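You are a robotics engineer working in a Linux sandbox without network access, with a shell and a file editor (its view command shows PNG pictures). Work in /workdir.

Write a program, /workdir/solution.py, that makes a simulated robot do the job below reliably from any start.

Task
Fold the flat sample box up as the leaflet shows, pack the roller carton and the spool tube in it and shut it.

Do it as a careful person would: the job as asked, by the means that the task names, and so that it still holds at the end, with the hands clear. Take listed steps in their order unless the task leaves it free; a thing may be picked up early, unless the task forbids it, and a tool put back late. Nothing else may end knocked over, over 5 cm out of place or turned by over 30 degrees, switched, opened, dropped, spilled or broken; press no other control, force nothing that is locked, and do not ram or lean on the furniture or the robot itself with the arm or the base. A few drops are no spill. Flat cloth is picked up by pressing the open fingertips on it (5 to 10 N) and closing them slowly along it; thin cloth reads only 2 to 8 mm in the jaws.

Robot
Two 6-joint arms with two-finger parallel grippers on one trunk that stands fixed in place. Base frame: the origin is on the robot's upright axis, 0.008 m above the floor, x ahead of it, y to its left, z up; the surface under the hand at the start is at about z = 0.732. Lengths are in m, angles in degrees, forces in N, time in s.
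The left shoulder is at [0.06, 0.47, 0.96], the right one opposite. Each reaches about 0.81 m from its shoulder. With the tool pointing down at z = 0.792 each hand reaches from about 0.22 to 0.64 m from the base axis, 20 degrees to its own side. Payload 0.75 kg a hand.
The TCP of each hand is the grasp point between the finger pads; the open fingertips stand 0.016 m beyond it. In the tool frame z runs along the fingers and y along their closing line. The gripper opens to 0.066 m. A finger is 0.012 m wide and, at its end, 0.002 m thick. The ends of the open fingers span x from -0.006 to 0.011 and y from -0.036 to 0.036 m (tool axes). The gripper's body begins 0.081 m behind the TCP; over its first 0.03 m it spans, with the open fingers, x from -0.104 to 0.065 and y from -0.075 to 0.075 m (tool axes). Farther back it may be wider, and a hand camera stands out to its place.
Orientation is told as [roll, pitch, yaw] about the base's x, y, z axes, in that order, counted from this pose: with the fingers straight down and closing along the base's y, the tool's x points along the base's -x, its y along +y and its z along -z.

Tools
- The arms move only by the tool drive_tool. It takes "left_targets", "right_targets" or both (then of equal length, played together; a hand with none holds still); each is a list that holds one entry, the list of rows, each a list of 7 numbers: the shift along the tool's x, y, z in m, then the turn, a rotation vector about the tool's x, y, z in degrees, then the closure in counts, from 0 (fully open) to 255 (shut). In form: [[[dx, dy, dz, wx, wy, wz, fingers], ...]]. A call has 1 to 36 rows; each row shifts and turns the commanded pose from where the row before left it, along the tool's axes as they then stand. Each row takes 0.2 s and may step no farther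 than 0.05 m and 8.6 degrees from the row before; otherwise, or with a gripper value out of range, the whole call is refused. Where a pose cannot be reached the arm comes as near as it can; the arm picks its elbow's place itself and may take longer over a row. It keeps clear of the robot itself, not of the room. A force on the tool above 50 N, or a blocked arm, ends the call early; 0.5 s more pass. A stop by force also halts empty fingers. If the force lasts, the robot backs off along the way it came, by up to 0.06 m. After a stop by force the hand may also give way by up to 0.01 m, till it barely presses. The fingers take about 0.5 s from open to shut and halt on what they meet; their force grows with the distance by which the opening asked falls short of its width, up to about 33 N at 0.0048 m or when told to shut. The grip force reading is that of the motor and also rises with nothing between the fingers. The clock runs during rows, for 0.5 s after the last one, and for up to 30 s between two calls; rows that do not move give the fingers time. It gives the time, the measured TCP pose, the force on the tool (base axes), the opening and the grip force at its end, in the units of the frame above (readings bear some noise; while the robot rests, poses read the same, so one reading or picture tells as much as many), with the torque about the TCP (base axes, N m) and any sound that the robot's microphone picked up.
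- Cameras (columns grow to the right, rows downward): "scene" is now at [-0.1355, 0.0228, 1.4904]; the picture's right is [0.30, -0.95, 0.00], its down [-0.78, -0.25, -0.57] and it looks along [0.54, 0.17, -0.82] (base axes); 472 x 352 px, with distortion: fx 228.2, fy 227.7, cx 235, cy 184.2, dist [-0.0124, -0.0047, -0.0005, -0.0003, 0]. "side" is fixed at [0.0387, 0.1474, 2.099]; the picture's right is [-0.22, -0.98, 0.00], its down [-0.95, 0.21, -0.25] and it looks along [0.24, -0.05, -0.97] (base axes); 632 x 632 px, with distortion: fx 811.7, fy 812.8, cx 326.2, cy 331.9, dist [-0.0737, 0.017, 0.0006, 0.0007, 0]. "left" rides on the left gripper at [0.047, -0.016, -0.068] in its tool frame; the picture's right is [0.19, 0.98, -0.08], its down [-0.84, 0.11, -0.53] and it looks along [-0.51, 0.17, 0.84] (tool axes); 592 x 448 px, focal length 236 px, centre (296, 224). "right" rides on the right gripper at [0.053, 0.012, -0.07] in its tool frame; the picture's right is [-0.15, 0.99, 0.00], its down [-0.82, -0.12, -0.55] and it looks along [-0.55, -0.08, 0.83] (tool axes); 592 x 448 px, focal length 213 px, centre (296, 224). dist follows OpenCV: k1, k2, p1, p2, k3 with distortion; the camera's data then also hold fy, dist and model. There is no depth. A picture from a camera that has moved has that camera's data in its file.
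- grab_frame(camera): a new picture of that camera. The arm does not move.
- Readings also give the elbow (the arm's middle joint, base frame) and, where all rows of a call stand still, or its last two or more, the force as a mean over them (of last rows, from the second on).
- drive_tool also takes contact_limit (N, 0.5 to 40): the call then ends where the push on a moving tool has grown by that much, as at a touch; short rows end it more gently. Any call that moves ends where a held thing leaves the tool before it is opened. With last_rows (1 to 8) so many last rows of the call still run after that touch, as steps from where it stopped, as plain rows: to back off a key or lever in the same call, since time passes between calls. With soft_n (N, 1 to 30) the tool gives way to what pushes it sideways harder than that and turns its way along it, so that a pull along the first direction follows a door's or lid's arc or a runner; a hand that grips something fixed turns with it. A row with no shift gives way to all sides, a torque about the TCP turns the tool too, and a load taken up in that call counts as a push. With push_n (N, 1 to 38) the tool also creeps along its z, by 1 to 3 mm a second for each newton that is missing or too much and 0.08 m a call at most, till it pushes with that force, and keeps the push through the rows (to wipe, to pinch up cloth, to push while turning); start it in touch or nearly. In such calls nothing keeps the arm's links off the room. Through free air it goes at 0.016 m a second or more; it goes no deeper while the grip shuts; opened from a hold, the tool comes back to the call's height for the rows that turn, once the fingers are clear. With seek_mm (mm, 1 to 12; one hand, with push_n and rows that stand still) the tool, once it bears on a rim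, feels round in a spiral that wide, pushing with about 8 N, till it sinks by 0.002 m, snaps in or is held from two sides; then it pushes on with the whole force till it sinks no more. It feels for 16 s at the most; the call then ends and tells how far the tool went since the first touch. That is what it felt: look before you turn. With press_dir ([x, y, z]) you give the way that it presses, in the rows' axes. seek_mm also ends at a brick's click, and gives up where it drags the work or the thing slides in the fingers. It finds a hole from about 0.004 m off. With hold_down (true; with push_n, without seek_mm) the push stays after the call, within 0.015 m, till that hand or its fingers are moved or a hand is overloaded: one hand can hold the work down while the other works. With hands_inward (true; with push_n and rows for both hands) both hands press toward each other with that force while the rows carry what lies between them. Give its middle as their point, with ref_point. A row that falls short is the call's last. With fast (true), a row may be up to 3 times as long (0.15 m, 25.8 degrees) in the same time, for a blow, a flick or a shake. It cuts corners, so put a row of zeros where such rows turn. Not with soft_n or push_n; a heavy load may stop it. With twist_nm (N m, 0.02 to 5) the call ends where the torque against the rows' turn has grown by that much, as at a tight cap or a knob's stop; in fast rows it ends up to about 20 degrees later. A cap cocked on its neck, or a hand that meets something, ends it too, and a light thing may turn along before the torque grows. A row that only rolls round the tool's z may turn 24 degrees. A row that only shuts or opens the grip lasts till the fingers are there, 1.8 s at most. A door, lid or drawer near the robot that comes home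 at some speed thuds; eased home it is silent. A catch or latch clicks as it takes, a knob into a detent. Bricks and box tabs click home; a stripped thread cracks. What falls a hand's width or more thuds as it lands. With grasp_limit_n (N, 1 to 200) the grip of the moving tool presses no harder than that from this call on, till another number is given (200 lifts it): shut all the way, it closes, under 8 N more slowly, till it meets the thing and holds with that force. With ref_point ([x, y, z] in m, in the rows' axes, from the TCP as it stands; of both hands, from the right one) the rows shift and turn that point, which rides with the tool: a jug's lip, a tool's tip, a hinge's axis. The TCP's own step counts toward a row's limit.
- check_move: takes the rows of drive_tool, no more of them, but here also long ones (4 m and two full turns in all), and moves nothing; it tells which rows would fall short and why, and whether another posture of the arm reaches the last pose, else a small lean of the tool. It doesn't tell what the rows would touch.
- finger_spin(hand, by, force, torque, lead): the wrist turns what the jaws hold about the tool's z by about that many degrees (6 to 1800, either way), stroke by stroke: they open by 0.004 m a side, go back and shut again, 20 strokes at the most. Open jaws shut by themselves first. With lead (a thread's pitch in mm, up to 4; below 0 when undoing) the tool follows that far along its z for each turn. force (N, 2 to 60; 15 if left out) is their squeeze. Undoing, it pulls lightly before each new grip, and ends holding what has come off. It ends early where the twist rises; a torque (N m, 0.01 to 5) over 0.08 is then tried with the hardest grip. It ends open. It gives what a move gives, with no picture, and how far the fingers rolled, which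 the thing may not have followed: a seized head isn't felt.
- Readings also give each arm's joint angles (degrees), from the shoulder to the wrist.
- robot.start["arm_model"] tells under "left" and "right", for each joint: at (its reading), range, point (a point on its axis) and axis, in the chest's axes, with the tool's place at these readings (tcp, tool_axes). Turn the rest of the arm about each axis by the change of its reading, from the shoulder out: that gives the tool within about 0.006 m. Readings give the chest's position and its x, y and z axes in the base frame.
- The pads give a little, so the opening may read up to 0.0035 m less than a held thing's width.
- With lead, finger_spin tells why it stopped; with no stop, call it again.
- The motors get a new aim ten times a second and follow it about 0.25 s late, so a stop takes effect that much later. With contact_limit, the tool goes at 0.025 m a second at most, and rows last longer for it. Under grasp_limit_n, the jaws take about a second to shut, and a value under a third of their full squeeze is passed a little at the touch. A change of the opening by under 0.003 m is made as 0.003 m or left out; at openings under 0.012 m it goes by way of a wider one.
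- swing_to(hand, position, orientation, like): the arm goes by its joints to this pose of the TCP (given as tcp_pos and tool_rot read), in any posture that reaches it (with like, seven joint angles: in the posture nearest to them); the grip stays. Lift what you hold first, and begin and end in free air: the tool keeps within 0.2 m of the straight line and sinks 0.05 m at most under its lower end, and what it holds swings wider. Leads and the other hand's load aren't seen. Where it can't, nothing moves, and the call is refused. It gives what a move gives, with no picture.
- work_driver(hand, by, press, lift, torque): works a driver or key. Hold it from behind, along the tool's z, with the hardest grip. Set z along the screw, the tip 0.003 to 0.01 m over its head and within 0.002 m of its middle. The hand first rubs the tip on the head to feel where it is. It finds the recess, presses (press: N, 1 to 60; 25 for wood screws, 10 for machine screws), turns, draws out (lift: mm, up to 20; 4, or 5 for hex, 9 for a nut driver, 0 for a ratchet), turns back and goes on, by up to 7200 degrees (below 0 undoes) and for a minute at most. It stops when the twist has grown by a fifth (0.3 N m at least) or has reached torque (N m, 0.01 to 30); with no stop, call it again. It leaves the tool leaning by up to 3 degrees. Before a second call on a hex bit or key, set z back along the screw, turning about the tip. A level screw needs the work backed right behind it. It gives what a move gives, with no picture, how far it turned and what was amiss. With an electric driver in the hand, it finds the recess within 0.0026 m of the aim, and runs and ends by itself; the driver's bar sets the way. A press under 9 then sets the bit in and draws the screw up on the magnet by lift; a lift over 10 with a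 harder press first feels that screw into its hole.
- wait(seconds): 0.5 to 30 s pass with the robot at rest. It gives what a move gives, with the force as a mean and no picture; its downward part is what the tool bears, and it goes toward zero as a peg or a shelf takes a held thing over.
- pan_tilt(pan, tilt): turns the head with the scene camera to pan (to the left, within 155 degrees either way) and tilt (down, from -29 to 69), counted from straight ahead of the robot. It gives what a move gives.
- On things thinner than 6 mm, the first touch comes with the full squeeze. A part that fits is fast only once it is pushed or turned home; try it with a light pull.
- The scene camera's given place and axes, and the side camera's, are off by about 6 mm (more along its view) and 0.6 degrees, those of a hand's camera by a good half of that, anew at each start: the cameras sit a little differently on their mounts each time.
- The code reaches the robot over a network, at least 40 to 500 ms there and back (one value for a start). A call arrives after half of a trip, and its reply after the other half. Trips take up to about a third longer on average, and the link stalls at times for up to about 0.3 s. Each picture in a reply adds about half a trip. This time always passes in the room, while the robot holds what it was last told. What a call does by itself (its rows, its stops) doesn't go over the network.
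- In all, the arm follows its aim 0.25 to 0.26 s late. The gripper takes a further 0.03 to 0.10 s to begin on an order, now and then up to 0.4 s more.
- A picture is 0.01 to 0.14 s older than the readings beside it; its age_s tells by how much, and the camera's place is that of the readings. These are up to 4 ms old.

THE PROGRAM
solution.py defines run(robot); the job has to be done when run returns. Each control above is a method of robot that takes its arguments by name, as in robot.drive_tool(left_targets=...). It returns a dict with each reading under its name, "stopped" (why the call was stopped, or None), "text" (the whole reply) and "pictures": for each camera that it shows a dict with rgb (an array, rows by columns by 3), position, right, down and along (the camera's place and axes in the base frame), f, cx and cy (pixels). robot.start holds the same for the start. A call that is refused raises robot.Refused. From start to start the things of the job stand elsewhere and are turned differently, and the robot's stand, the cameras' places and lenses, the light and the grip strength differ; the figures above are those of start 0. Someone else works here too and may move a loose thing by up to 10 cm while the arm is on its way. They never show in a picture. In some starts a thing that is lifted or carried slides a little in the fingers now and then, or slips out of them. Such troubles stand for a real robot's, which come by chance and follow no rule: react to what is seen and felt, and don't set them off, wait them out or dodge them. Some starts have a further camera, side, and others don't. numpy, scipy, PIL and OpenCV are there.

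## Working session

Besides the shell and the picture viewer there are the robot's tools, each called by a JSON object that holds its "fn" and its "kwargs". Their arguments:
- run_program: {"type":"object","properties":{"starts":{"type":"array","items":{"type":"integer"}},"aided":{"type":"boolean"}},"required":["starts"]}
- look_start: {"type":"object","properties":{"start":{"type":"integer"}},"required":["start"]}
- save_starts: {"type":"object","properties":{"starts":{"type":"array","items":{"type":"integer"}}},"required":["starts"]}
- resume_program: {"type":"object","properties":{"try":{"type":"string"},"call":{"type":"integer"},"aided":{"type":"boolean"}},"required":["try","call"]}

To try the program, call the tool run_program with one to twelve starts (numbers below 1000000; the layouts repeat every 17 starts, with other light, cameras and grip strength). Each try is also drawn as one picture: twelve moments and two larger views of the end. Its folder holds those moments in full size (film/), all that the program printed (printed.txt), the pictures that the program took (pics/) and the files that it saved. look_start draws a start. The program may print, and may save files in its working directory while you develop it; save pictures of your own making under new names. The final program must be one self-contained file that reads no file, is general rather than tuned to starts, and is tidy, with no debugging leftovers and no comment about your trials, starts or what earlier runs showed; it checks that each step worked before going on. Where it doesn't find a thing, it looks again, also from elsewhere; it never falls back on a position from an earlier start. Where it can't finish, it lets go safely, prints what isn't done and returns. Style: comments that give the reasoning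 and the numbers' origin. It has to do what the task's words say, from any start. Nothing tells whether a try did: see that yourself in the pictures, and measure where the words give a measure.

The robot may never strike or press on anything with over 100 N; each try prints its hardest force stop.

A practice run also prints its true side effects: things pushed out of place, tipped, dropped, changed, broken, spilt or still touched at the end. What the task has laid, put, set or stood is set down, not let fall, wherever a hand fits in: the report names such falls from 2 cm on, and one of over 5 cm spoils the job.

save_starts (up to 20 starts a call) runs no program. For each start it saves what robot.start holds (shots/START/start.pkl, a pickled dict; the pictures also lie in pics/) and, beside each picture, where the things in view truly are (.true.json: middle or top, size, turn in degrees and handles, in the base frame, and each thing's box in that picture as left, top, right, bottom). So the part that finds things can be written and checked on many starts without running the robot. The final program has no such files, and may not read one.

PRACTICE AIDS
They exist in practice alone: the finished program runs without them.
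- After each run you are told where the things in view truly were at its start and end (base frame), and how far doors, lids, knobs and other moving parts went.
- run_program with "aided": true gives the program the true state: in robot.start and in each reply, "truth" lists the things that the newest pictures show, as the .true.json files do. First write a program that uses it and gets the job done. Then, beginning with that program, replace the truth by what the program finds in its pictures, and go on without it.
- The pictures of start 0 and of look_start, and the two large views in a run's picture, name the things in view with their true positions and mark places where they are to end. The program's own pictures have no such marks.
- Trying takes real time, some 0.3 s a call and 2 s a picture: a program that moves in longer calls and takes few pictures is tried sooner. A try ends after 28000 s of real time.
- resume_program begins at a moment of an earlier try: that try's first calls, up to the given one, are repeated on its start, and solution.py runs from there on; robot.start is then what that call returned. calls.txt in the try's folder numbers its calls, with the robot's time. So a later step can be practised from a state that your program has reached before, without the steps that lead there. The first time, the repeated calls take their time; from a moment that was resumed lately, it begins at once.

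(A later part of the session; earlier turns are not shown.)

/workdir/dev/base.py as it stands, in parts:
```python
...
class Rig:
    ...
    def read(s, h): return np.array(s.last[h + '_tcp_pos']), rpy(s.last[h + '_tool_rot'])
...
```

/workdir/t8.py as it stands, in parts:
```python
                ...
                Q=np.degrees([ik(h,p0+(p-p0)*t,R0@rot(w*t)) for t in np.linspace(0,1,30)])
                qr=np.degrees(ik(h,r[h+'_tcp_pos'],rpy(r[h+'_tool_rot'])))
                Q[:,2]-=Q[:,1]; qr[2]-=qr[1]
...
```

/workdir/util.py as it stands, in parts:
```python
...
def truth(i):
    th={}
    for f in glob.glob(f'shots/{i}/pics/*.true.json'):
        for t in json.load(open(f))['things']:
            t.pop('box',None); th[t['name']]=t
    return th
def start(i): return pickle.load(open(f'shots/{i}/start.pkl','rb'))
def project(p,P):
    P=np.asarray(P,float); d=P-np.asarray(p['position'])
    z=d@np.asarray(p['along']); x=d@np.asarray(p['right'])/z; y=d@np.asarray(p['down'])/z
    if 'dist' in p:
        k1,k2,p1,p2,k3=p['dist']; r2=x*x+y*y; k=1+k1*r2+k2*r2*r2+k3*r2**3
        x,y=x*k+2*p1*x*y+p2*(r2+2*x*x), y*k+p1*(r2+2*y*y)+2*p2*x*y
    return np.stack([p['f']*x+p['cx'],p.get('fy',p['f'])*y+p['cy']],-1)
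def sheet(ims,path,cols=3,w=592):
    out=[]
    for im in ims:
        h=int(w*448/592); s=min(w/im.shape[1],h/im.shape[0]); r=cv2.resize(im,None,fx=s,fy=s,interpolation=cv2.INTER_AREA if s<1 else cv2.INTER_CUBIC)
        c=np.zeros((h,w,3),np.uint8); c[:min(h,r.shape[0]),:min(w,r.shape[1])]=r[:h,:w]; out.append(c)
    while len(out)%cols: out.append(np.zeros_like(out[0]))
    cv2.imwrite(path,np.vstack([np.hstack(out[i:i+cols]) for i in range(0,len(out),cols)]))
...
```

```bash
cd /workdir; cat > t9.py <<'E'
from util import *
np.set_printoptions(suppress=True,precision=2,linewidth=200)
import collections
acc=collections.defaultdict(list)
for i in list(range(17))+[17,19,22,105,1003,5011,77777,123456]:
    th=truth(i); s=start(i); b=th['flat sample box']; c=np.array(b['centre'])
    a=np.radians(b['yaw']-180); u=np.array([np.cos(a),np.sin(a),0]); d=np.array([-u[1],u[0],0])
    for cam,p in s['pictures'].items():
        im=cv2.GaussianBlur(p['rgb'].astype(np.float32),(0,0),1)
        def col(P,pct=(50,90)):
            uv=np.round(project(p,P)).astype(int); ok=(uv>=0).all(1)&(uv<im.shape[1::-1]).all(1)&((P-p['position'])@p['along']>0)
            if ok.mean()<.5: return None
            v=im[uv[ok,1],uv[ok,0]]; o=np.argsort(v.sum(1)); return np.median(v[o[len(o)*pct[0]//100:len(o)*pct[1]//100]],0)
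        card=col(np.array([c+x*u+y*d for x in np.arange(-.06,.061,.01) for y in np.arange(-.25,.15,.01)]))
        tab=col(np.array([c+x*u+y*d for x in (.155,.16) for y in np.arange(-.3,.2,.01)]+[c+x*u+.2*d for x in np.arange(-.1,.15,.002)]),(40,60))
        if card is None or tab is None or card[0]<70: continue
        f=lambda v:[v.sum()/3,(v[0]-v[2])/(v[0]+v[2]),(2*v[1]-v[0]-v[2])/v.sum()]
        acc[cam].append(f(card)+f(tab)+[f(card)[1]-f(tab)[1],card[0]/tab[0]])
for k,v in acc.items(): print(k,len(v)); print(np.percentile(v,[0,10,50,90,100],axis=0))
E
python3 t9.py
```

```text
scene 25
[[100.35   0.14  -0.03  52.41  -0.1   -0.02   0.23   1.57]
 [117.22   0.2   -0.01  65.73  -0.07  -0.01   0.24   1.73]
 [132.19   0.29   0.04  76.    -0.03   0.01   0.31   2.23]
 [148.84   0.34   0.08  95.21   0.02   0.05   0.34   2.55]
 [152.29   0.39   0.1  100.68   0.05   0.06   0.36   2.58]]
right 20
[[110.72   0.12  -0.02  37.65  -0.11  -0.04   0.19   1.7 ]
 [116.18   0.19   0.01  50.26  -0.1   -0.01   0.25   2.05]
 [128.2    0.26   0.04  70.74  -0.04   0.02   0.32   2.52]
 [150.58   0.36   0.07  89.52   0.03   0.06   0.36   3.54]
 [182.11   0.37   0.09  95.03   0.03   0.06   0.38   4.32]]
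side 25
[[105.33   0.16  -0.05  59.39  -0.1   -0.03   0.23   1.62]
 [113.91   0.2   -0.02  62.45  -0.07  -0.01   0.26   1.73]
 [131.48   0.27   0.03  80.26  -0.05   0.01   0.3    2.28]
 [153.85   0.32   0.07  93.64   0.02   0.03   0.36   2.56]
 [167.79   0.35   0.12 108.98   0.05   0.07   0.37   2.86]]
left 6
[[121.94   0.15   0.01  30.83  -0.12  -0.03   0.21   2.01]
 [125.92   0.17   0.01  54.53  -0.1   -0.02   0.21   2.03]
 [149.69   0.25   0.05  80.62  -0.02   0.01   0.26   2.22]
 [156.58   0.3    0.07  93.47   0.04   0.03   0.31   3.7 ]
 [157.57   0.3    0.08  95.89   0.07   0.03   0.34   5.08]]
```

```bash
cd /workdir; mkdir -p src; cat > src/a_geom.py <<'E'
import math

import cv2
import numpy as np
from scipy.ndimage import map_coordinates
from scipy.spatial import ConvexHull
from scipy.spatial.transform import Rotation

MM = 0.001
DEG = math.pi / 180
EX, EY, EZ = np.eye(3)
HANDS = ("left", "right")


# ---------------------------------------------------------------- rotations

def unit(v):
    v = np.asarray(v, float)
    return v / np.linalg.norm(v, axis=-1, keepdims=True)


def rot(v):
    return cv2.Rodrigues(np.asarray(v, float))[0]


def rotvec(R):
    return Rotation.from_matrix(R).as_rotvec()


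def rx(a):
    return rot([a, 0, 0])


def ry(a):
    return rot([0, a, 0])


def rz(a):
    return rot([0, 0, a])


def wrap(a):
    return (a + math.pi) % (2 * math.pi) - math.pi


# ---------------------------------------------------------------- the robot

# Link lengths and shoulders are those of robot.start["arm_model"].
UPPER_ARM, FOREARM, WRIST_TO_TCP = 0.3059, 0.3, 0.1997
TIP = 0.016                  # the fingertips' distance beyond the TCP
SHOULDER = {"left": np.array([0.06, 0.47, 0.96]), "right": np.array([0.06, -0.47, 0.96])}
DOWN = np.diag([-1.0, 1.0, -1.0])


def forward(hand, q):
    """Fingertip position, tool axes, joint axes and points on them. The joints are waist,
    upper arm from upright, elbow from straight, forearm roll, wrist bend and tool roll."""
    waist = rz(q[0])
    fore = waist @ ry(q[1] + q[2])
    shoulder = SHOULDER[hand]
    elbow = shoulder + UPPER_ARM * (waist @ ry(q[1]))[:, 2]
    wrist = elbow + FOREARM * fore[:, 2]
    rolled = fore @ rz(q[3])
    R = rolled @ ry(q[4]) @ rz(q[5])
    axes = np.array([EZ, waist[:, 1], waist[:, 1], fore[:, 2], rolled[:, 1], R[:, 2]])
    points = np.array([shoulder, shoulder, elbow, wrist, wrist, wrist])
    return wrist + (WRIST_TO_TCP + TIP) * R[:, 2], R, axes, points


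def inverse(hand, tip, R):
    """The elbow-up joints for a fingertip pose; out of reach, the arm is stretched."""
    w = tip - (WRIST_TO_TCP + TIP) * R[:, 2] - SHOULDER[hand]
    d = min(np.linalg.norm(w), UPPER_ARM + FOREARM - 1e-6)
    waist = math.atan2(w[1], w[0])
    lean = math.atan2(math.hypot(w[0], w[1]), w[2])
    upper = lean - math.acos((UPPER_ARM ** 2 + d * d - FOREARM ** 2) / (2 * UPPER_ARM * d))
    fore = lean + math.acos((FOREARM ** 2 + d * d - UPPER_ARM ** 2) / (2 * FOREARM * d))
    M = (rz(waist) @ ry(fore)).T @ R
    return np.array([waist, upper, fore - upper, math.atan2(M[1, 2], M[0, 2]),
                     math.acos(np.clip(M[2, 2], -1, 1)), math.atan2(M[2, 1], -M[2, 0])])


def jacobian(hand, q):
    tip, _, axes, points = forward(hand, q)
    return np.vstack([np.cross(axes, tip - points).T, axes.T])


def weight_torques(hand, q):
    """Each joint's load from the arm's own weight, about 1 at a usual reach. The masses (kg)
    are those of a light arm; only their pattern matters, as the give is fitted."""
    _, R, axes, points = forward(hand, q)
    shoulder, elbow, wrist = points[1:4]
    masses = [(0.8, 0.3 * shoulder + 0.7 * elbow, 2), (0.75, (elbow + wrist) / 2, 3),
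              (0.9, wrist + 0.095 * R[:, 2] - 0.011 * R[:, 0], 6)]
    torques = np.zeros(6)
    for mass, middle, joints in masses:
        torques[:joints] += 9.81 * mass * np.cross(middle - points, axes)[:joints, 2]
    return torques / [1, 6, 3, 1, 1, 0.2]


def solid(corners):
    """A convex body as its half spaces."""
    return np.unique(ConvexHull(corners).equations.round(6), axis=0)


def brick(x, y, z):
    return np.array([[a, b, c] for a in x for b in y for c in z]) * MM


def hand_parts(opening):
    """Corners of the hand's convex parts, from the fingertips in tool axes, as measured in
    pictures of one hand taken by the other: two tapered fingers and their roots, the rail, the
    housing on -x, the camera bracket on +x, and the wrist."""
    parts = []
    for side in (1, -1):
        place = np.array([0, side * opening / 2, 0])
        end = brick((-4.5, 7.5), (0, side * 1.5), (0,))
        knee = brick((-22, 25), (side * 4, side * 21), (-50,))
        root = brick((-27, 30), (side * 6, side * 26), (-60, -92))
        parts += [np.vstack([end, knee]) + place, np.vstack([knee, root]) + place]
    return parts + [brick((-27, 30), (-76, 76), (-92, -127)),
                    brick((-105, -25), (-23, 23), (-105, -155)),
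                    brick((25, 66), (-12, 12), (-92, -112)),
                    brick((-30, 30), (-36, 36), (-125, -240))]


# ---------------------------------------------------------------- the blank

CARD = 0.003


def both(half):
    return half + [(-x, y) for x, y in half[::-1]]


def cut_blank():
    """The panels: parent, a point of the crease, the way out from it, and the outline, in mm
    from the middle of the bottom. Measured on stacked pictures of the flat blank. The rolled
    front wall lies toward +y, the lid toward -y; "+" and "-" name the two sides along x."""
    panels = {
        "bottom": (None, (0, 0), (0, 0), both([(86.5, -74.1), (86.5, 74.1)])),
        "front": ("bottom", (0, 74.1), (0, 1),
                  both([(86.5, 74.1), (88, 80), (88, 122.4), (84, 122.4)])),
        "top": ("front", (0, 122.4), (0, 1), both([(84, 122.4), (83.6, 129)])),
        "inner": ("top", (0, 129), (0, 1), both([(83.6, 129), (80.7, 175.3), (65, 175.3),
                                                 (63, 178.3), (32, 178.3), (30, 175.3)])),
        "back": ("bottom", (0, -74.1), (0, -1),
                 both([(81.7, -122.4), (86.5, -122.4), (86.5, -74.1)])),
        "lid": ("back", (0, -122.4), (0, -1), both([(76.5, -260.3), (81.7, -260.3), (81.7, -253.3),
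                                                    (81.7, -129.5), (81.7, -122.4)])),
        "flap": ("lid", (0, -260.3), (0, -1), both([(65, -300), (76.5, -260.3)])),
    }
    for s, tag in ((1, "+"), (-1, "-")):
        def side(outline):
            return [(s * x, y) for x, y in outline][::s]
        panels["side" + tag] = ("bottom", (s * 86.5, 0), (s, 0), side(
            [(86.5, -71), (133, -71), (134.7, -71), (134.7, 71), (133, 71), (86.5, 71)]))
        panels["front ear" + tag] = ("side" + tag, (s * 111.5, 71), (0, 1), side(
            [(90, 71), (133, 71), (133, 111), (123, 131), (90, 131)]))
        panels["back ear" + tag] = ("side" + tag, (s * 111.5, -71), (0, -1), side(
            [(90, -126.3), (123, -126.3), (133, -107), (133, -71), (90, -71)]))
        panels["wing" + tag] = ("lid", (s * 81.7, -191.3), (s, 0), side(
            [(81.7, -253.3), (122, -239), (122, -173.5), (114, -159), (106, -147), (98, -138),
             (90, -131.5), (81.7, -129.5)]))
    return {name: (parent, np.array([*at, 0]) * MM, np.array([*out, 0.0]), np.array(outline) * MM)
            for name, (parent, at, out, outline) in panels.items()}


PANELS = cut_blank()
NAMES = list(PANELS)
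CREASES = NAMES[1:]
SLOTS = [np.array([(x, 65.3), (x, 70), (x + 37, 70), (x + 37, 65.3)]) * MM for x in (-66, 29)]


def hangs_on(panel, crease):
    while panel is not None and panel != crease:
        panel = PANELS[panel][0]
    return panel is not None


HANGS = np.array([[hangs_on(p, c) for c in CREASES] for p in NAMES])


def folded(angles, origin=np.zeros(3), axes=np.eye(3)):
    """For each panel, (R, t) that takes a point of the flat blank to its place at these
    crease angles (radians, by name)."""
    frames = {"bottom": (axes, origin)}
    for name in CREASES:
        parent, at, out, _ = PANELS[name]
        R, t = frames[parent]
        turn = rot(np.array([out[1], -out[0], 0]) * angles.get(name, 0.0))
        frames[name] = (R @ turn, t + R @ (at - turn @ at))
    return frames


def panel_map():
    """The flat blank as a picture of panel numbers, 2 px a mm, with the origin at (300, 640)."""
    picture = np.full((1040, 600), 255, np.uint8)
    shapes = [(i, PANELS[n][3]) for i, n in enumerate(NAMES)] + [(255, slot) for slot in SLOTS]
    for number, outline in shapes:
        cv2.fillPoly(picture, [np.round(outline * 2000 + [300, 640]).astype(np.int32)], number)
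    return picture


PANEL_MAP = panel_map()


def panel_at(x, y):
    column = np.clip(np.nan_to_num(x) * 2000 + 300.5, 0, 599).astype(int)
    row = np.clip(np.nan_to_num(y) * 2000 + 640.5, 0, 1039).astype(int)
    return PANEL_MAP[row, column]


def edge_samples():
    """Points every 3 mm along all outlines: place, outward normal, panel, and the number of
    the crease that they lie on (-1 on a cut edge)."""
    rows = []
    shapes = [(i, PANELS[n][3]) for i, n in enumerate(NAMES) if i] + [(0, s) for s in SLOTS]
    for number, outline in shapes:
        for a, b in zip(outline, np.roll(outline, -1, 0)):
            count = int(np.linalg.norm(b - a) / (3 * MM) + 0.4)
            along = unit(b - a)
            out = np.array([along[1], -along[0]])
            for k in range(count):
                p = a + (b - a) * (k + 0.5) / count
                other = int(panel_at(*(p + 1.0 * MM * out)))
                crease = -1 if other in (255, number) else max(other, number) - 1
                rows.append([*p, 0, *out, 0, number, crease])
    rows = np.array(rows)
    return rows[:, :3], rows[:, 3:6], rows[:, 6].astype(int), rows[:, 7].astype(int)


EDGE_POINT, EDGE_NORMAL, EDGE_PANEL, EDGE_CREASE = edge_samples()
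E
cat > src/b_vision.py <<'E'


# ---------------------------------------------------------------- pictures

class Picture:
    """One camera picture with its lens. The pose is the given one until it is corrected."""

    def __init__(self, camera, data):
        self.camera = camera
        self.rgb = cv2.GaussianBlur(data["rgb"].astype(np.float32), (0, 0), 0.8)
        self.size = np.array(self.rgb.shape[1::-1])
        self.focal = np.array([data["f"], data.get("fy", data["f"])])
        self.centre = np.array([data["cx"], data["cy"]]) - 0.5
        self.dist = np.array(data.get("dist", np.zeros(5)), float)
        u, _, v = np.linalg.svd(np.array([data["right"], data["down"], data["along"]]).T)
        self.given = (np.array(data["position"], float), u @ v)
        self.eye, self.axes = self.given
        red, blue = self.rgb[..., 0], self.rgb[..., 2]
        self.warmth = (red - blue) / (red + blue + 12)     # hardly changed by shade
        self.light = np.log(self.rgb.sum(-1) + 20)

    def project(self, points):
        d = (points - self.eye) @ self.axes
        xy = d[..., :2] / np.maximum(d[..., 2:], 1e-3)
        if self.dist.any():
            k1, k2, p1, p2, k3 = self.dist
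            x, y = xy[..., 0], xy[..., 1]
            r2 = np.minimum(x * x + y * y, 3.0)
            k = 1 + r2 * (k1 + r2 * (k2 + r2 * k3))
            xy = np.stack([x * k + 2 * p1 * x * y + p2 * (r2 + 2 * x * x),
                           y * k + p1 * (r2 + 2 * y * y) + 2 * p2 * x * y], -1)
        return xy * self.focal + self.centre

    def shows(self, points, margin=2):
        uv = self.project(points)
        ahead = (points - self.eye) @ self.axes[:, 2] > 0.015
        return ahead & (uv > margin).all(-1) & (uv < self.size - 1 - margin).all(-1)


def sample(image, uv):
    return map_coordinates(image, [uv[..., 1], uv[..., 0]], order=1, mode="nearest")


def card_hits(frames, eye, rays):
    """For each panel and ray, the multiple of the ray at which it meets the panel (or inf)."""
    hits = np.full((len(NAMES), len(rays)), np.inf)
    for number, name in enumerate(NAMES):
        R, t = frames[name]
        o, d = (eye - t) @ R, rays @ R
        k = -o[2] / np.where(abs(d[:, 2]) < 1e-9, 1e-9, d[:, 2])
        meets = (k > 0) & (panel_at(o[0] + k * d[:, 0], o[1] + k * d[:, 1]) == number)
        hits[number, meets] = k[meets]
    return hits


def solid_hits(solids, eye, rays):
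    """The multiple of each ray at which it first enters one of the (planes, margin) solids."""
    first = np.full(len(rays), np.inf)
    for planes, margin in solids:
        gap = planes[:, :3] @ eye + planes[:, 3] - margin
        if gap.max() < 0:
            continue                   # a camera's own bracket
        rate = rays @ planes[:, :3].T
        k = -gap / np.where(abs(rate) < 1e-12, 1e-12, rate)
        enter = np.where(rate < 0, k, 0).max(1)
        leave = np.where(rate >= 0, k, np.inf).min(1)
        first = np.where(enter < leave, np.minimum(first, enter), first)
    return first


DECK = solid(brick((-300, 170), (-600, 600), (790, 833)))     # seen in the head camera


# ---------------------------------------------------------------- the estimate

class Estimate:
    """One Kalman filter over all that the pictures can tell: the arms' errors, the cameras'
    mounts, the box's pose and its crease angles. The blank itself is the calibration target."""

    def __init__(self, start):
        # Spreads follow the robot's description: some degrees in the wrist, some mm in the rest.
        arm = np.r_[np.array([1, 1, 1, 2.5, 2.5, 2.5, 0.5, 0.7, 1.2, 1.2, 0.7]) * DEG,
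                    [6 * MM] * 3, [0.5 * DEG] * 2]
        blocks = {"box": [0.02, 0.02, 0.012, 1e-4, 1e-4, 5 * DEG], "creases": [1e-4] * len(CREASES)}
        for hand in HANDS:
            blocks[hand + " arm"] = arm
            blocks[hand + " rest"] = self.REST
            blocks[hand] = [3 * MM, 3 * MM, 7 * MM] + [0.4 * DEG] * 3
        for camera in ("scene", "side"):
            blocks[camera] = [6 * MM, 6 * MM, 12 * MM] + [0.7 * DEG] * 3
        ends = np.cumsum([len(b) for b in blocks.values()])
        self.at = {k: np.arange(e - len(b), e) for (k, b), e in zip(blocks.items(), ends)}
        self.at.update({c: self.at["creases"][i] for i, c in enumerate(CREASES)})
        self.x = np.zeros(ends[-1])
        self.P = np.diag(np.concatenate(list(blocks.values())) ** 2)
        self.card_warmth = {}
        self.joints, self.opening, self.mount = {}, {}, {}
        self.take_readings(start)
        for hand in HANDS:
            tip, R = forward(hand, self.joints[hand])[:2]
            eye, axes = Picture(hand, start["pictures"][hand]).given
            self.mount[hand] = ((eye - tip) @ R, R.T @ axes)

    # What the fitted arm model leaves unexplained at any one pose.
    REST = np.array([1.0 * MM] * 3 + [0.25 * DEG] * 3)

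    def take_readings(self, reply):
        for hand in HANDS:
            R = Rotation.from_euler("xyz", reply[hand + "_tool_rot"], degrees=True).as_matrix() @ DOWN
            self.move_arm(hand, inverse(hand, reply[hand + "_tcp_pos"] + TIP * R[:, 2], R))
            self.opening[hand] = reply[hand + "_gripper_width"]

    def move_arm(self, hand, q):
        """The unexplained rest belongs to a posture, so it fades as the joints turn."""
        keep = math.exp(-np.linalg.norm(wrap(q - self.joints.get(hand, q))) / (60 * DEG))
        i = self.at[hand + " rest"]
        self.x[i] *= keep
        self.P[i] *= keep
        self.P[:, i] *= keep
        self.P[i, i] += (1 - keep ** 2) * self.REST ** 2
        self.joints[hand] = q

    def hand_pose(self, hand, q=None, slopes=False):
        """Where the fingertips truly are at these joint readings."""
        q = self.joints[hand] if q is None else q
        a, rest = self.x[self.at[hand + " arm"]], self.x[self.at[hand + " rest"]]
        load = weight_torques(hand, q)
        true = q + a[:6] + np.r_[0, a[6:11]] * load
        tip, R = forward(hand, true)[:2]
        lean, arm = rot([a[14], a[15], 0]), tip - SHOULDER[hand]
        pose = (SHOULDER[hand] + lean @ arm + a[11:14] + rest[:3], rot(rest[3:]) @ lean @ R)
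        if not slopes:
            return pose
        J, A = jacobian(hand, true), np.zeros((6, len(self.x)))
        A[:, self.at[hand + " arm"]] = np.c_[J, (J * load)[:, 1:], np.eye(6)[:, :3],
                                             np.r_[np.cross(EX, arm), EX], np.r_[np.cross(EY, arm), EY]]
        A[:, self.at[hand + " rest"]] = np.eye(6)
        return (*pose, A)

    def joints_for(self, hand, tip, R):
        """The joint readings at which the fingertips truly have this pose."""
        aim, axes = np.array(tip, float), R
        for _ in range(3):
            p, Q = self.hand_pose(hand, inverse(hand, aim, axes))
            aim, axes = aim + np.clip(tip - p, -0.03, 0.03), R @ Q.T @ axes
        return inverse(hand, aim, axes)

    def place_camera(self, pic):
        """Corrects the picture's pose; returns that pose's slopes by the state."""
        A = np.zeros((6, len(self.x)))
        eye, axes = pic.given
        if pic.camera in HANDS:
            tip, R, A = self.hand_pose(pic.camera, slopes=True)
            offset, turn = self.mount[pic.camera]
            eye, axes = tip + R @ offset, R @ turn
            A[:3] += np.cross(A[3:].T, eye - tip).T
        i = self.at[pic.camera]
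        pic.eye, pic.axes = eye + axes @ self.x[i[:3]], axes @ rot(self.x[i[3:]])
        A[:3, i[:3]] = A[3:, i[3:]] = axes
        return A

    def box_pose(self):
        b = self.x[self.at["box"]]
        return b[:3], rot([b[3], b[4], 0]) @ rz(b[5])

    def angles(self):
        return dict(zip(CREASES, self.x[self.at["creases"]]))

    def angle(self, crease):
        return self.x[self.at[crease]] / DEG

    def doubt(self, crease):
        return math.sqrt(self.P[self.at[crease], self.at[crease]]) / DEG

    def frames(self):
        return folded(self.angles(), *self.box_pose())

    def reset(self, i, value, spread):
        self.x[i] = value
        self.P[i] = 0
        self.P[:, i] = 0
        self.P[i, i] = np.square(spread)

    def expect(self, crease, degrees, spread):
        self.reset(self.at[crease], degrees * DEG, spread * DEG)

    def loosen_box(self, mm, degrees):
        i = self.at["box"][[0, 1, 5]]
        self.P[i, i] += np.square([mm * MM, mm * MM, degrees * DEG])

    def robot_solids(self, camera):
        solids = [(DECK, 0.01)]
        for hand in HANDS:
            tip, R = self.hand_pose(hand)
            margin = 1.5 * MM if hand == camera else 6 * MM
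            solids += [(solid(tip + part @ R.T), margin) for part in hand_parts(self.opening[hand])]
            points = forward(hand, self.joints[hand])[3]
            cube = brick(*[(-40, 40)] * 3)
            solids += [(solid(np.vstack([points[k] + cube, points[k + 1] + cube])), 0) for k in (1, 2)]
        return solids

    def outline(self, pic, frames, which):
        """The chosen edge samples as this camera sees them: place, way along and way out.
        Where the cut face is turned to the camera, the outline is the card's far rim."""
        R = np.array([frames[n][0] for n in NAMES])[EDGE_PANEL[which]]
        t = np.array([frames[n][1] for n in NAMES])[EDGE_PANEL[which]]
        p = t + np.einsum("nij,nj->ni", R, EDGE_POINT[which])
        out, face = np.einsum("nij,nj->ni", R, EDGE_NORMAL[which]), R[:, :, 2]
        view = pic.eye - p
        rim = -np.sign((view * face).sum(1) * (view * out).sum(1))
        p = p + rim[:, None] * face * CARD / 2
        along = np.cross(face, out)
        across = unit(np.cross(along, pic.eye - p) + 1e-12)
        across *= np.where((across * out).sum(1) < 0, -1, 1)[:, None]
        return p, along, across

    def visible_edges(self, pic, frames, solids, which):
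        """Those of the edge samples that are in plain view, and whether card lies behind them."""
        bend = np.array([frames[c][0][:, 2] @ frames[PANELS[c][0]][0][:, 2] for c in CREASES] + [0])
        which = which[bend[EDGE_CREASE[which]] < math.cos(35 * DEG)]
        p, _, across = self.outline(pic, frames, which)
        rays = p - pic.eye
        far = np.linalg.norm(rays, axis=1)
        beside = across * (3 * far / pic.focal[0])[:, None]
        seen = pic.shows(p, 4)
        for shift in (-beside, beside):
            hits = card_hits(frames, pic.eye, rays + shift)
            hits[EDGE_PANEL[which], np.arange(len(which))] = np.inf
            seen &= hits.min(0) > 1 - (5 * MM + 6 * far / pic.focal[0]) / far
            seen &= solid_hits(solids, pic.eye, rays + shift) > 1
        on_card = np.isfinite(hits.min(0))
        return which[seen], on_card[seen]

    def card_mask(self, pic):
        """1 on card, 0 elsewhere. The bench is 0.19 to 0.38 less warm than the card under any
        light, the black hands and the white leaflet lie between, the yellow carton far above."""
        card = self.card_warmth.get(pic.camera)
        low, high = (0.085, 0.5) if card is None else (card - 0.12, card + 0.22)
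        return np.clip(np.minimum(pic.warmth - low, high - pic.warmth) / 0.06 + 0.5, 0, 1)

    def edge_strength(self, pic, mask, uv, normal, steps, on_card):
        """How much like the expected edge the picture is, at these steps along each normal."""
        at = uv[:, None] + steps[None, :, None] * normal[:, None]

        def across(image, pixels):
            return sample(image, at - pixels * normal[:, None]), sample(image, at + pixels * normal[:, None])
        inside, outside = across(mask, 2.0)
        warm = np.subtract(*across(pic.rgb[..., 0] - 0.8 * pic.rgb[..., 2], 1.0))
        shade = np.subtract(*across(pic.light, 1.0))
        free = inside * (1 - 0.8 * outside) * np.maximum(warm, 0) / 25
        return np.where(on_card[:, None], inside * outside * abs(shade) / 0.1, free)

    def fit(self, pic):
        """Draws the model's edges onto those of the picture. The measurements are trusted more
        from round to round, and each is sought only as far off as the estimate is unsure."""
        x0, information = self.x.copy(), np.linalg.inv(self.P)
        P, mask = self.P, self.card_mask(pic)
        for turn, slack in enumerate((40, 20, 10, 5, 2, 0, 0)):
            A = self.place_camera(pic)
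            frames = self.frames()
            if turn in (0, 2, 4):
                which, on_card = self.visible_edges(pic, frames, self.robot_solids(pic.camera),
                                                    np.arange(len(EDGE_PANEL)))
                if len(which) < 10:
                    self.x = x0
                    return 0.0
            p, along, across = self.outline(pic, frames, which)
            uv = pic.project(p)
            slope = np.stack([(pic.project(p + 1e-5 * e) - uv) / 1e-5 for e in np.eye(3)], -1)
            normal = unit(np.einsum("nij,nj->ni", slope, along)[:, ::-1] * [1, -1] + 1e-9)
            normal *= np.sign(np.einsum("ni,nij,nj->n", normal, slope, across))[:, None]
            g = np.einsum("ni,nij->nj", normal, slope)
            J = -np.c_[g, np.cross(p - pic.eye, g)] @ A
            J[:, self.at["box"]] = np.c_[g, np.cross(p - frames["bottom"][1], g)]
            for k, crease in enumerate(CREASES):
                (R, t), (_, at, out, _) = frames[crease], PANELS[crease]
                J[:, self.at[crease]] = (np.cross(p - t - R @ at, g) @ R @ np.cross(out, EZ)
                                         * HANGS[EDGE_PANEL[which], k])
            own = np.hypot(0.5, 0.4 * MM * np.linalg.norm(g, axis=1)) * np.where(on_card, 1.6, 1)
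            unsure = np.minimum(np.sqrt(((J @ P) * J).sum(1) + 4 * own ** 2), 25)
            steps = np.arange(-1, 1.001, 1 / 50) * max(2.5 * unsure.max(), 8)
            strength = self.edge_strength(pic, mask, uv, normal, steps, on_card)
            peak = (strength >= np.roll(strength, 1, 1)) & (strength > np.roll(strength, -1, 1))
            score = np.minimum(strength, 1) * peak * np.exp(-0.5 * (steps / (1.5 * unsure[:, None])) ** 2)
            best = score[:, 1:-1].argmax(1) + 1
            a, b, c = (strength[np.arange(len(best)), best + k] for k in (-1, 0, 1))
            miss = steps[best] + (steps[1] - steps[0]) * np.clip(
                0.5 * (a - c) / np.minimum(a - 2 * b + c, -1e-6), -1, 1)
            found = (b > 0.35) & (abs(miss) < 3 * unsure)
            trust = found * np.minimum(b, 1) / ((2.5 * own) ** 2 + slack ** 2)
            change = np.zeros(len(x0))
            for shrink in (1, 0.6, 0.35):
                scale = np.maximum(shrink * unsure, 1.5 * own)
                w = trust / (1 + ((miss - J @ change) / scale) ** 2) ** 2
                P = np.linalg.inv(information + (J.T * w) @ J)
                change = P @ (J.T @ (w * miss) + information @ (x0 - self.x))
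            self.x = self.x + change
        agree = found & (abs(miss - J @ change) < 3 * own)
        self.P = (P + P.T) / 2
        self.place_camera(pic)
        self.agreed = (which, agree, on_card)
        free = agree & ~on_card
        if free.sum() > 40 and pic.camera not in self.card_warmth:
            self.card_warmth[pic.camera] = float(np.median(sample(pic.warmth, (uv - 4 * normal)[free])))
        return agree[~on_card].mean() if (~on_card).sum() > 10 else agree.mean()

    def attach(self, pic):
        """A hand's picture carries that arm's newest reading in its camera's place."""
        if pic.camera in HANDS:
            offset, turn = self.mount[pic.camera]
            R = pic.given[1] @ turn.T
            self.move_arm(pic.camera, inverse(pic.camera, pic.given[0] - R @ offset, R))
        self.place_camera(pic)
E
cat > dev/dbg.py <<'E'


def overlay(est, pic, text='', scale=1):
    im = np.clip(255 * (pic.rgb[..., ::-1] / 255) ** 0.75, 0, 255).astype(np.uint8).copy()
    which, agree, on_card = getattr(est, 'agreed', (np.zeros(0, int), [], []))
    uv = pic.project(est.outline(pic, est.frames(), which)[0])
    if pic.camera not in HANDS:
        c = pic.project(est.box_pose()[0] + [0, 0, .03]); r = 0.3 * pic.focal[0] / np.linalg.norm(pic.eye - est.box_pose()[0]); k = 296 / r
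        im = cv2.warpAffine(im, np.array([[k, 0, 296 - k * c[0]], [0, k, 224 - k * c[1]]]), (592, 448), flags=cv2.INTER_CUBIC); uv = (uv - c) * k + [296, 224]
    for q, a, c in zip(uv, agree, on_card):
        cv2.circle(im, tuple(np.round(q * 4).astype(int)), 4, ((255, 255, 0) if c else (0, 255, 0)) if a else ((255, 0, 255) if c else (0, 0, 255)), -1, cv2.LINE_AA, 2)
    if pic.camera in HANDS: im = im[::-1, ::-1].copy()
    cv2.putText(im, text, (4, 18), 0, 0.6, (0, 255, 255), 2)
    return im
E
cat > lib.py <<'E'
import glob,pickle,sys,json,time
from util import truth,start,sheet,gam
for f in sorted(glob.glob('/workdir/src/*.py'))+['/workdir/dev/dbg.py']: exec(compile(open(f).read(),f,'exec'))
np.set_printoptions(suppress=True,precision=1,linewidth=200)
E
cat > t10.py <<'E'
from lib import *
ims=[];out={}
for n,c,yaw in ((14,[.321,.046,.742],10),(16,[.368,-.003,.742],18)):
    L=pickle.load(open(f'runs/003_start{n}/log.pkl','rb')); est=Estimate(start(n))
    est.x[est.at['box']]=[c[0]+.005,c[1]-.005,c[2],0,0,(yaw+2)*DEG]
    pic=Picture('scene',start(n)['pictures']['scene']); est.attach(pic); print(est.fit(pic)); ims.append(overlay(est,pic))
    E=[];t0=time.time()
    for tag,cmd,r in L:
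        if tag!='pic': est.take_readings(r); continue
        for h,p in r['pictures'].items():
            pic=Picture(h,p); est.attach(pic); o,R=est.box_pose(); a=(est.hand_pose(h)[0]-o)@R; f=est.fit(pic); o,R=est.box_pose(); b=(est.hand_pose(h)[0]-o)@R
            E.append([np.linalg.norm(b-a)*1000,f*100]); out[n,h]=p
            if len(E) in(1,9,34,50,60): ims.append(overlay(est,pic,str(len(E))))
    print(np.array(E).T,time.time()-t0); print(est.x[est.at['box']]*[1e3,1e3,1e3,57.3,57.3,57.3])
    for h in HANDS: print(h,est.x[est.at[h+' arm']][:11]/DEG,est.x[est.at[h]][:3]*1000,np.sqrt(np.diag(est.P)[est.at[h]][:3])*1000)
    out[n]=est
sheet(ims,'v/a.png',4,480); pickle.dump(out,open('cal2.pkl','wb'))
E
python3 t10.py
```

```text
0.8619528619528619
[[ 12.8   1.8   2.5   0.8   1.    0.3   0.4   0.6   0.6   0.5   0.3   0.5   1.3   0.9   0.4   0.2   0.2   0.5   0.5   0.8   0.4   0.6   0.5   0.5   0.1   0.4   0.3   0.5   0.5   0.1   0.5   0.3
    0.2   3.    1.3   2.3   4.6   1.2   0.4   0.2   1.2   0.6   0.2   0.9   0.7   0.2   0.6   0.3   0.2   0.7   0.5   0.3   0.3   0.8   0.4   0.4   0.3   0.3   0.4   0.7   0.2   0.3   0.5   0.6
    0.5   0.6]
 [ 91.   80.8  83.6  86.4  92.   92.5  95.8  86.6  98.3  97.2  95.5  93.5  92.   92.2  90.2  95.4  93.9  91.7  93.1  88.6  90.9  97.8  97.2  97.5  88.3  84.9  97.6  93.5  87.9  97.   92.8  98.9
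   95.1  72.1  96.2  97.   87.7  87.8  96.6  96.9  95.7  98.1  98.6  96.4  98.6  95.8  99.1  96.7  82.8  83.2  97.6  96.1  94.5  98.2  99.1  93.5  97.6  96.5 100.   98.6  97.6  97.6  98.3  98.7
   97.9  98.7]] 6.492603540420532
[320.1  48.2 738.   -0.   -0.   10.4]
left [-0.3 -0.4 -0.1  1.1  0.2 -1.2  0.  -0.   0.  -0.   0. ] [-0.9 -2.9  4. ] [0.4 0.5 0.9]
right [-0.7 -0.1 -0.2  2.4  0.   1.3 -0.1  0.2 -0.  -0.1  0.1] [-3.9  0.6  0.4] [0.5 0.7 0.8]
0.8838862559241706
[[  9.    1.5   6.5   1.8   0.2   0.9   0.6   0.6   0.1   0.5   0.5   0.4   0.3   0.4   0.5   0.5   0.3   0.2   0.1   0.6   0.8   0.3   0.2   0.3   0.3   0.1   0.6   0.6   0.3   0.4   0.5   0.6
    0.4   2.6   2.2   2.5   0.8   1.    1.3   0.8   0.6   0.6   0.3   0.6   0.6   0.1   0.4   0.3   0.6   0.2   0.6   0.1   0.3   0.6   0.1   0.3   0.2   0.2   0.5   0.4   0.2   0.7   0.3   0.6
    0.2   0.6]
 [ 95.6  98.5  79.2  79.3  86.6  82.8  96.8  97.1  98.3  98.5  85.6  97.8  95.1  81.8  95.1  83.5  93.3  81.5  88.2  85.1  88.8  97.8  91.9  80.8  96.5  80.2  80.8  97.1 100.   94.3  79.5  98.4
   89.   97.2  98.9  98.7  98.7  97.6  97.3  96.5  98.6  98.7  84.5  98.   98.1  98.   99.4  95.6  98.9  98.9  99.1  98.5  97.1  98.4  99.   94.   97.3  99.   97.8  99.1  98.7  98.7  98.7  97.5
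   99.2  96.9]] 5.630861759185791
[368.   -6.3 751.   -0.    0.   17.6]
left [ 0.5  0.2  0.2 -2.5 -0.3 -2.3  0.  -0.1 -0.3 -0.1 -0.1] [ 0.3 -2.6  0.7] [0.4 0.5 0.7]
right [ 0.3  0.3  0.3 -1.9  0.3 -0.3 -0.   0.1 -0.1 -0.   0.1] [-0.1  1.9 -7.7] [0.5 0.8 0.9]
```

View /workdir/v/a.png

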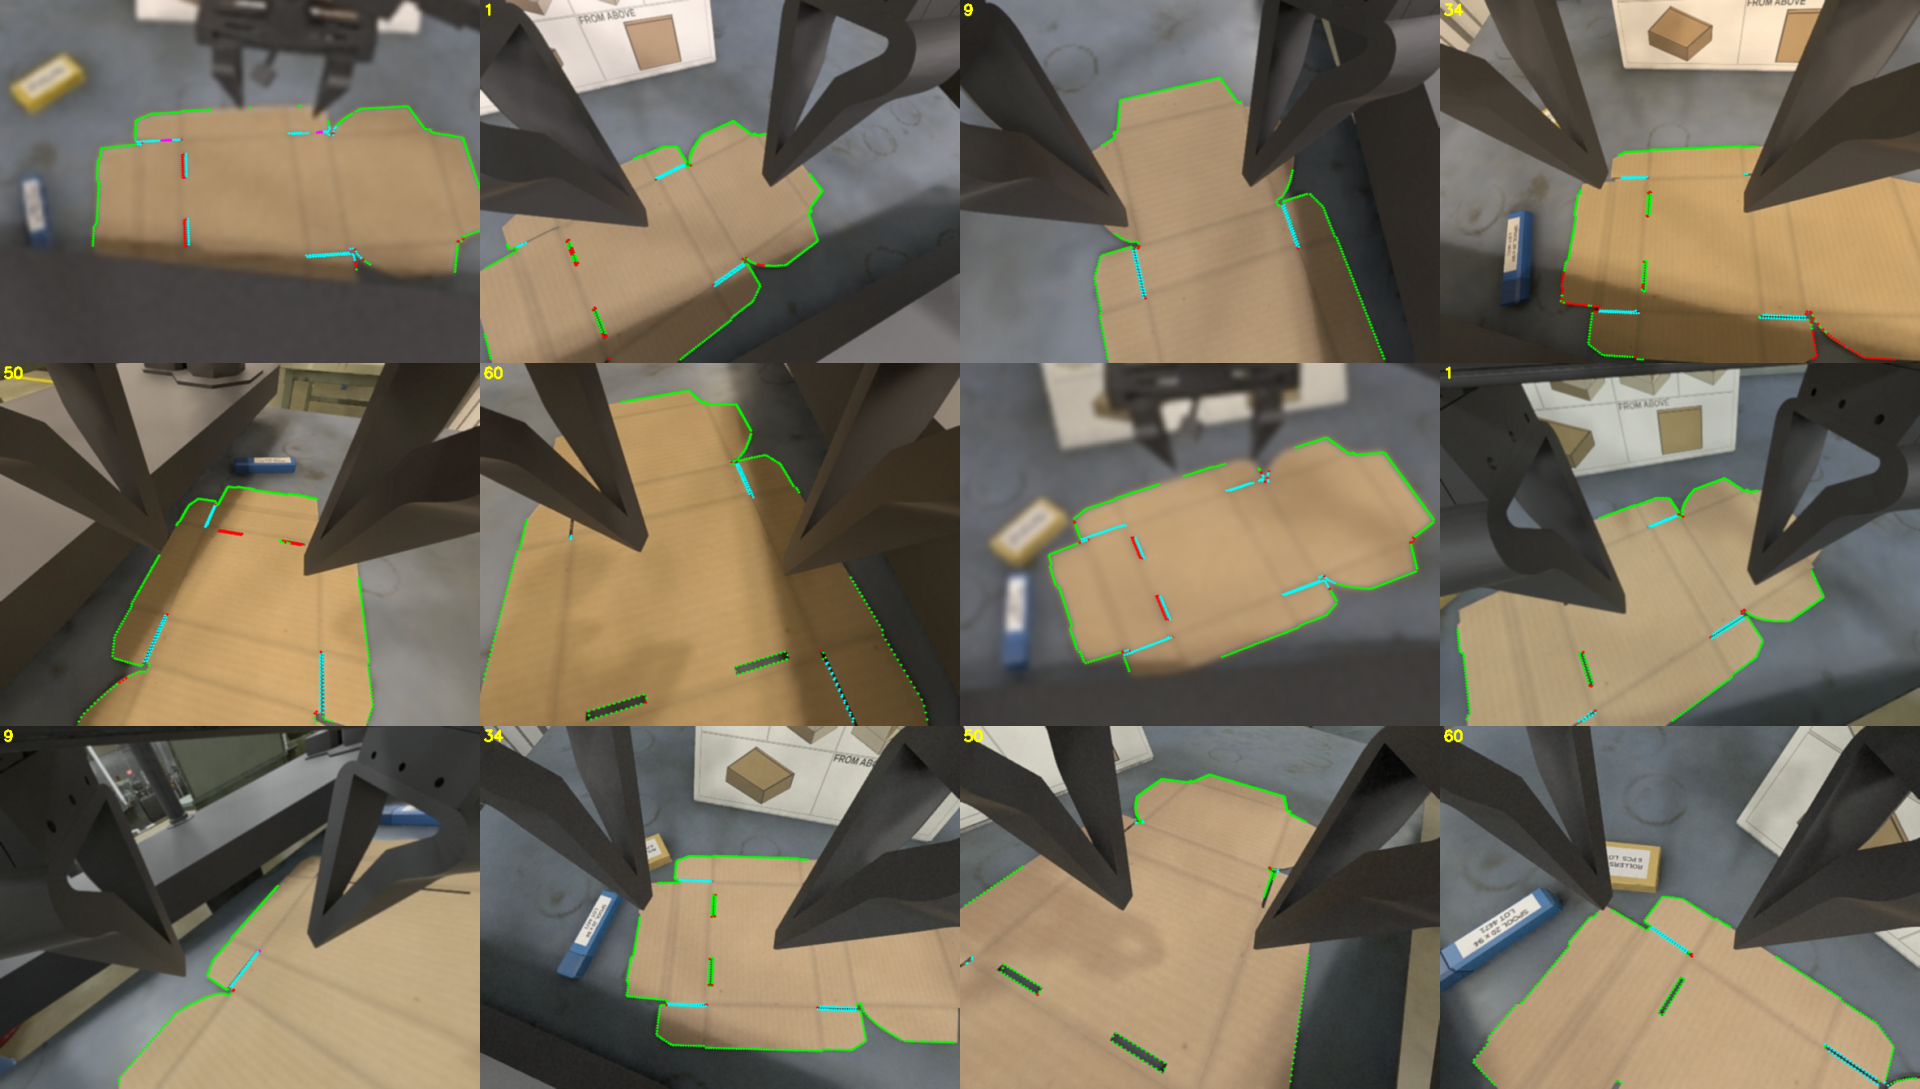

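```bash
cd /workdir; cat > t11.py <<'E'
from lib import *
from scipy.optimize import least_squares
out=pickle.load(open('cal2.pkl','rb')); data=[]
for n in (14,16):
    L=pickle.load(open(f'runs/003_start{n}/log.pkl','rb')); est=out[n]
    for h in HANDS:
        S=np.array([r['pictures'][h]['rgb'] for t,c,r in L if t=='pic' and h in r['pictures']]).astype(np.float32)
        m=S.mean(0); sd=S[...,0].std(0)
        pic=Picture(h,out[n,h]); off,turn=est.mount[h]; x=est.x[est.at[h]]; pic.eye=off+turn@x[:3]; pic.axes=turn@rot(x[3:])
        data.append((pic,m,sd))
ims=[]
for pic,m,sd in data:
    c=pic.project(np.array([0,0,-.005])); k=4
    im=cv2.warpAffine(gam(m[...,::-1].astype(np.uint8)),np.array([[k,0,560-k*c[0]],[0,k,200-k*c[1]]]),(1120,460),flags=cv2.INTER_CUBIC)
    for part in hand_parts(0.066)[:4:2]:
        uv=(pic.project(part)-c)*k+[560,200]
        cv2.polylines(im,[cv2.convexHull(np.round(uv).astype(np.int32))],True,(0,255,0),1)
    ims.append(im)
cv2.imwrite('v/a.png',cv2.resize(np.vstack([np.hstack(ims[:2]),np.hstack(ims[2:])]),None,fx=.75,fy=.75,interpolation=cv2.INTER_AREA))
pickle.dump(data,open('fing.pkl','wb'))
E
python3 t11.py
```

```text
(no output)
```

View /workdir/v/a.png

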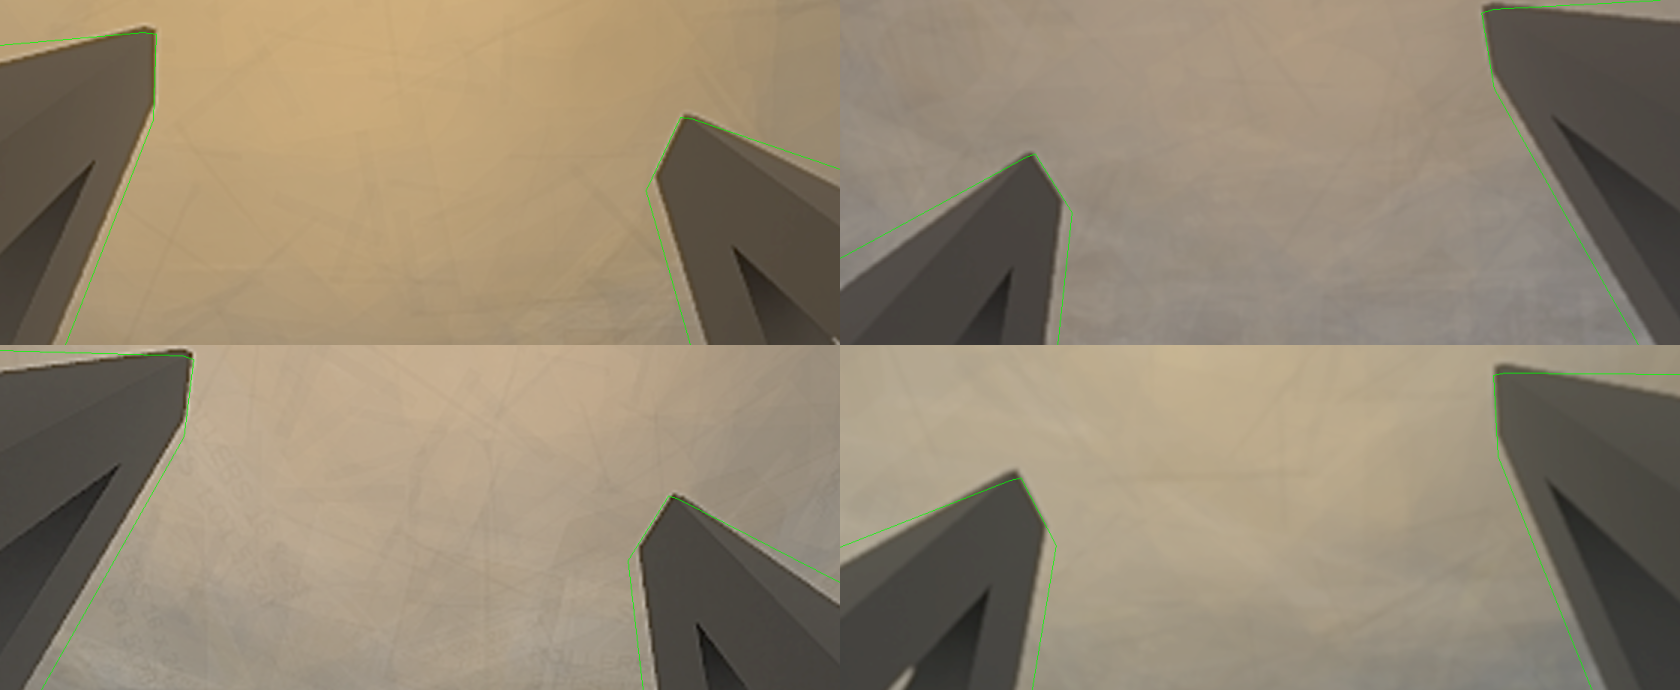

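```bash
cd /workdir; cat > t12.py <<'E'
from lib import *
from scipy.optimize import least_squares
data=pickle.load(open('fing.pkl','rb'))
def shape(g,s): return np.vstack([brick((g[0],g[1]),(s*33,s*(33+g[2])),(0,)),brick((g[3],g[4]),(s*(33+g[5]),s*(33+g[6])),(-30,))])
def pts(g,pic,d):
    e0=pic.eye; pic.eye=e0+d*MM; out=[]
    for s in (1,-1):
        P=shape(g,s)
        for a,b in ((0,2),(0,4),(3,7)):
            uv=pic.project(P[a]+np.linspace(.12,.88,8)[:,None]*(P[b]-P[a])); n=unit((uv[-1]-uv[0])[::-1]*[1,-1]); n*=np.sign(n@(uv[0]-pic.project(P.mean(0))))
            out+=[np.r_[u,n] for u in uv]
    pic.eye=e0; return np.array(out)
g0=np.array([-2.3,8.2,1.3,-12,18,2.5,13.]); x=np.r_[g0,np.zeros(12)]
for it in range(4):
    M=[]
    for i,(pic,m,sd) in enumerate(data):
        q=pts(x[:7],pic,x[7+3*i:10+3*i]); s=np.arange(-8,8,.1); at=q[:,None,:2]+s[None,:,None]*q[:,None,2:]; im=cv2.GaussianBlur(m[...,0],(0,0),.8)
        g=sample(im,at+q[:,None,2:])-sample(im,at-q[:,None,2:]); M.append(np.c_[q[:,:2]+s[g.argmax(1)][:,None]*q[:,2:],q[:,2:]])
    f=lambda x: np.concatenate([((pts(x[:7],d[0],x[7+3*i:10+3*i])[:,:2]-M[i][:,:2])*M[i][:,2:]).sum(1) for i,d in enumerate(data)]+[x[7:]/.7,(x[:7]-g0)/3,[(x[3]+x[4]-x[0]-x[1])/.3]])
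    x=least_squares(f,x,loss='soft_l1').x
print(x[:7],x[7:].reshape(4,3),np.std(f(x)[:192]))
E
python3 t12.py
```

```text
[ -1.7   7.1   5.  -10.6  15.5   2.3  12.6] [[ 0.3  0.   0.5]
 [ 0.2 -0.1  0.5]
 [-0.   0.1  0.6]
 [-0.3 -0.1  0.1]] 0.34503243929999866
```

```bash
cd /workdir; sed -i 's|(x\[:7\]-g0)/3,|(x[:7]-g0)/[3,3,.02,3,3,3,3],|' t12.py; python3 t12.py
```

```text
[ -1.8   8.6   1.3 -10.3  15.    2.2  13.9] [[ 0.2  0.1  0.4]
 [ 0.1 -0.1  0.4]
 [-0.1  0.2  0.6]
 [-0.3 -0.1  0.1]] 0.3502504590797703
```

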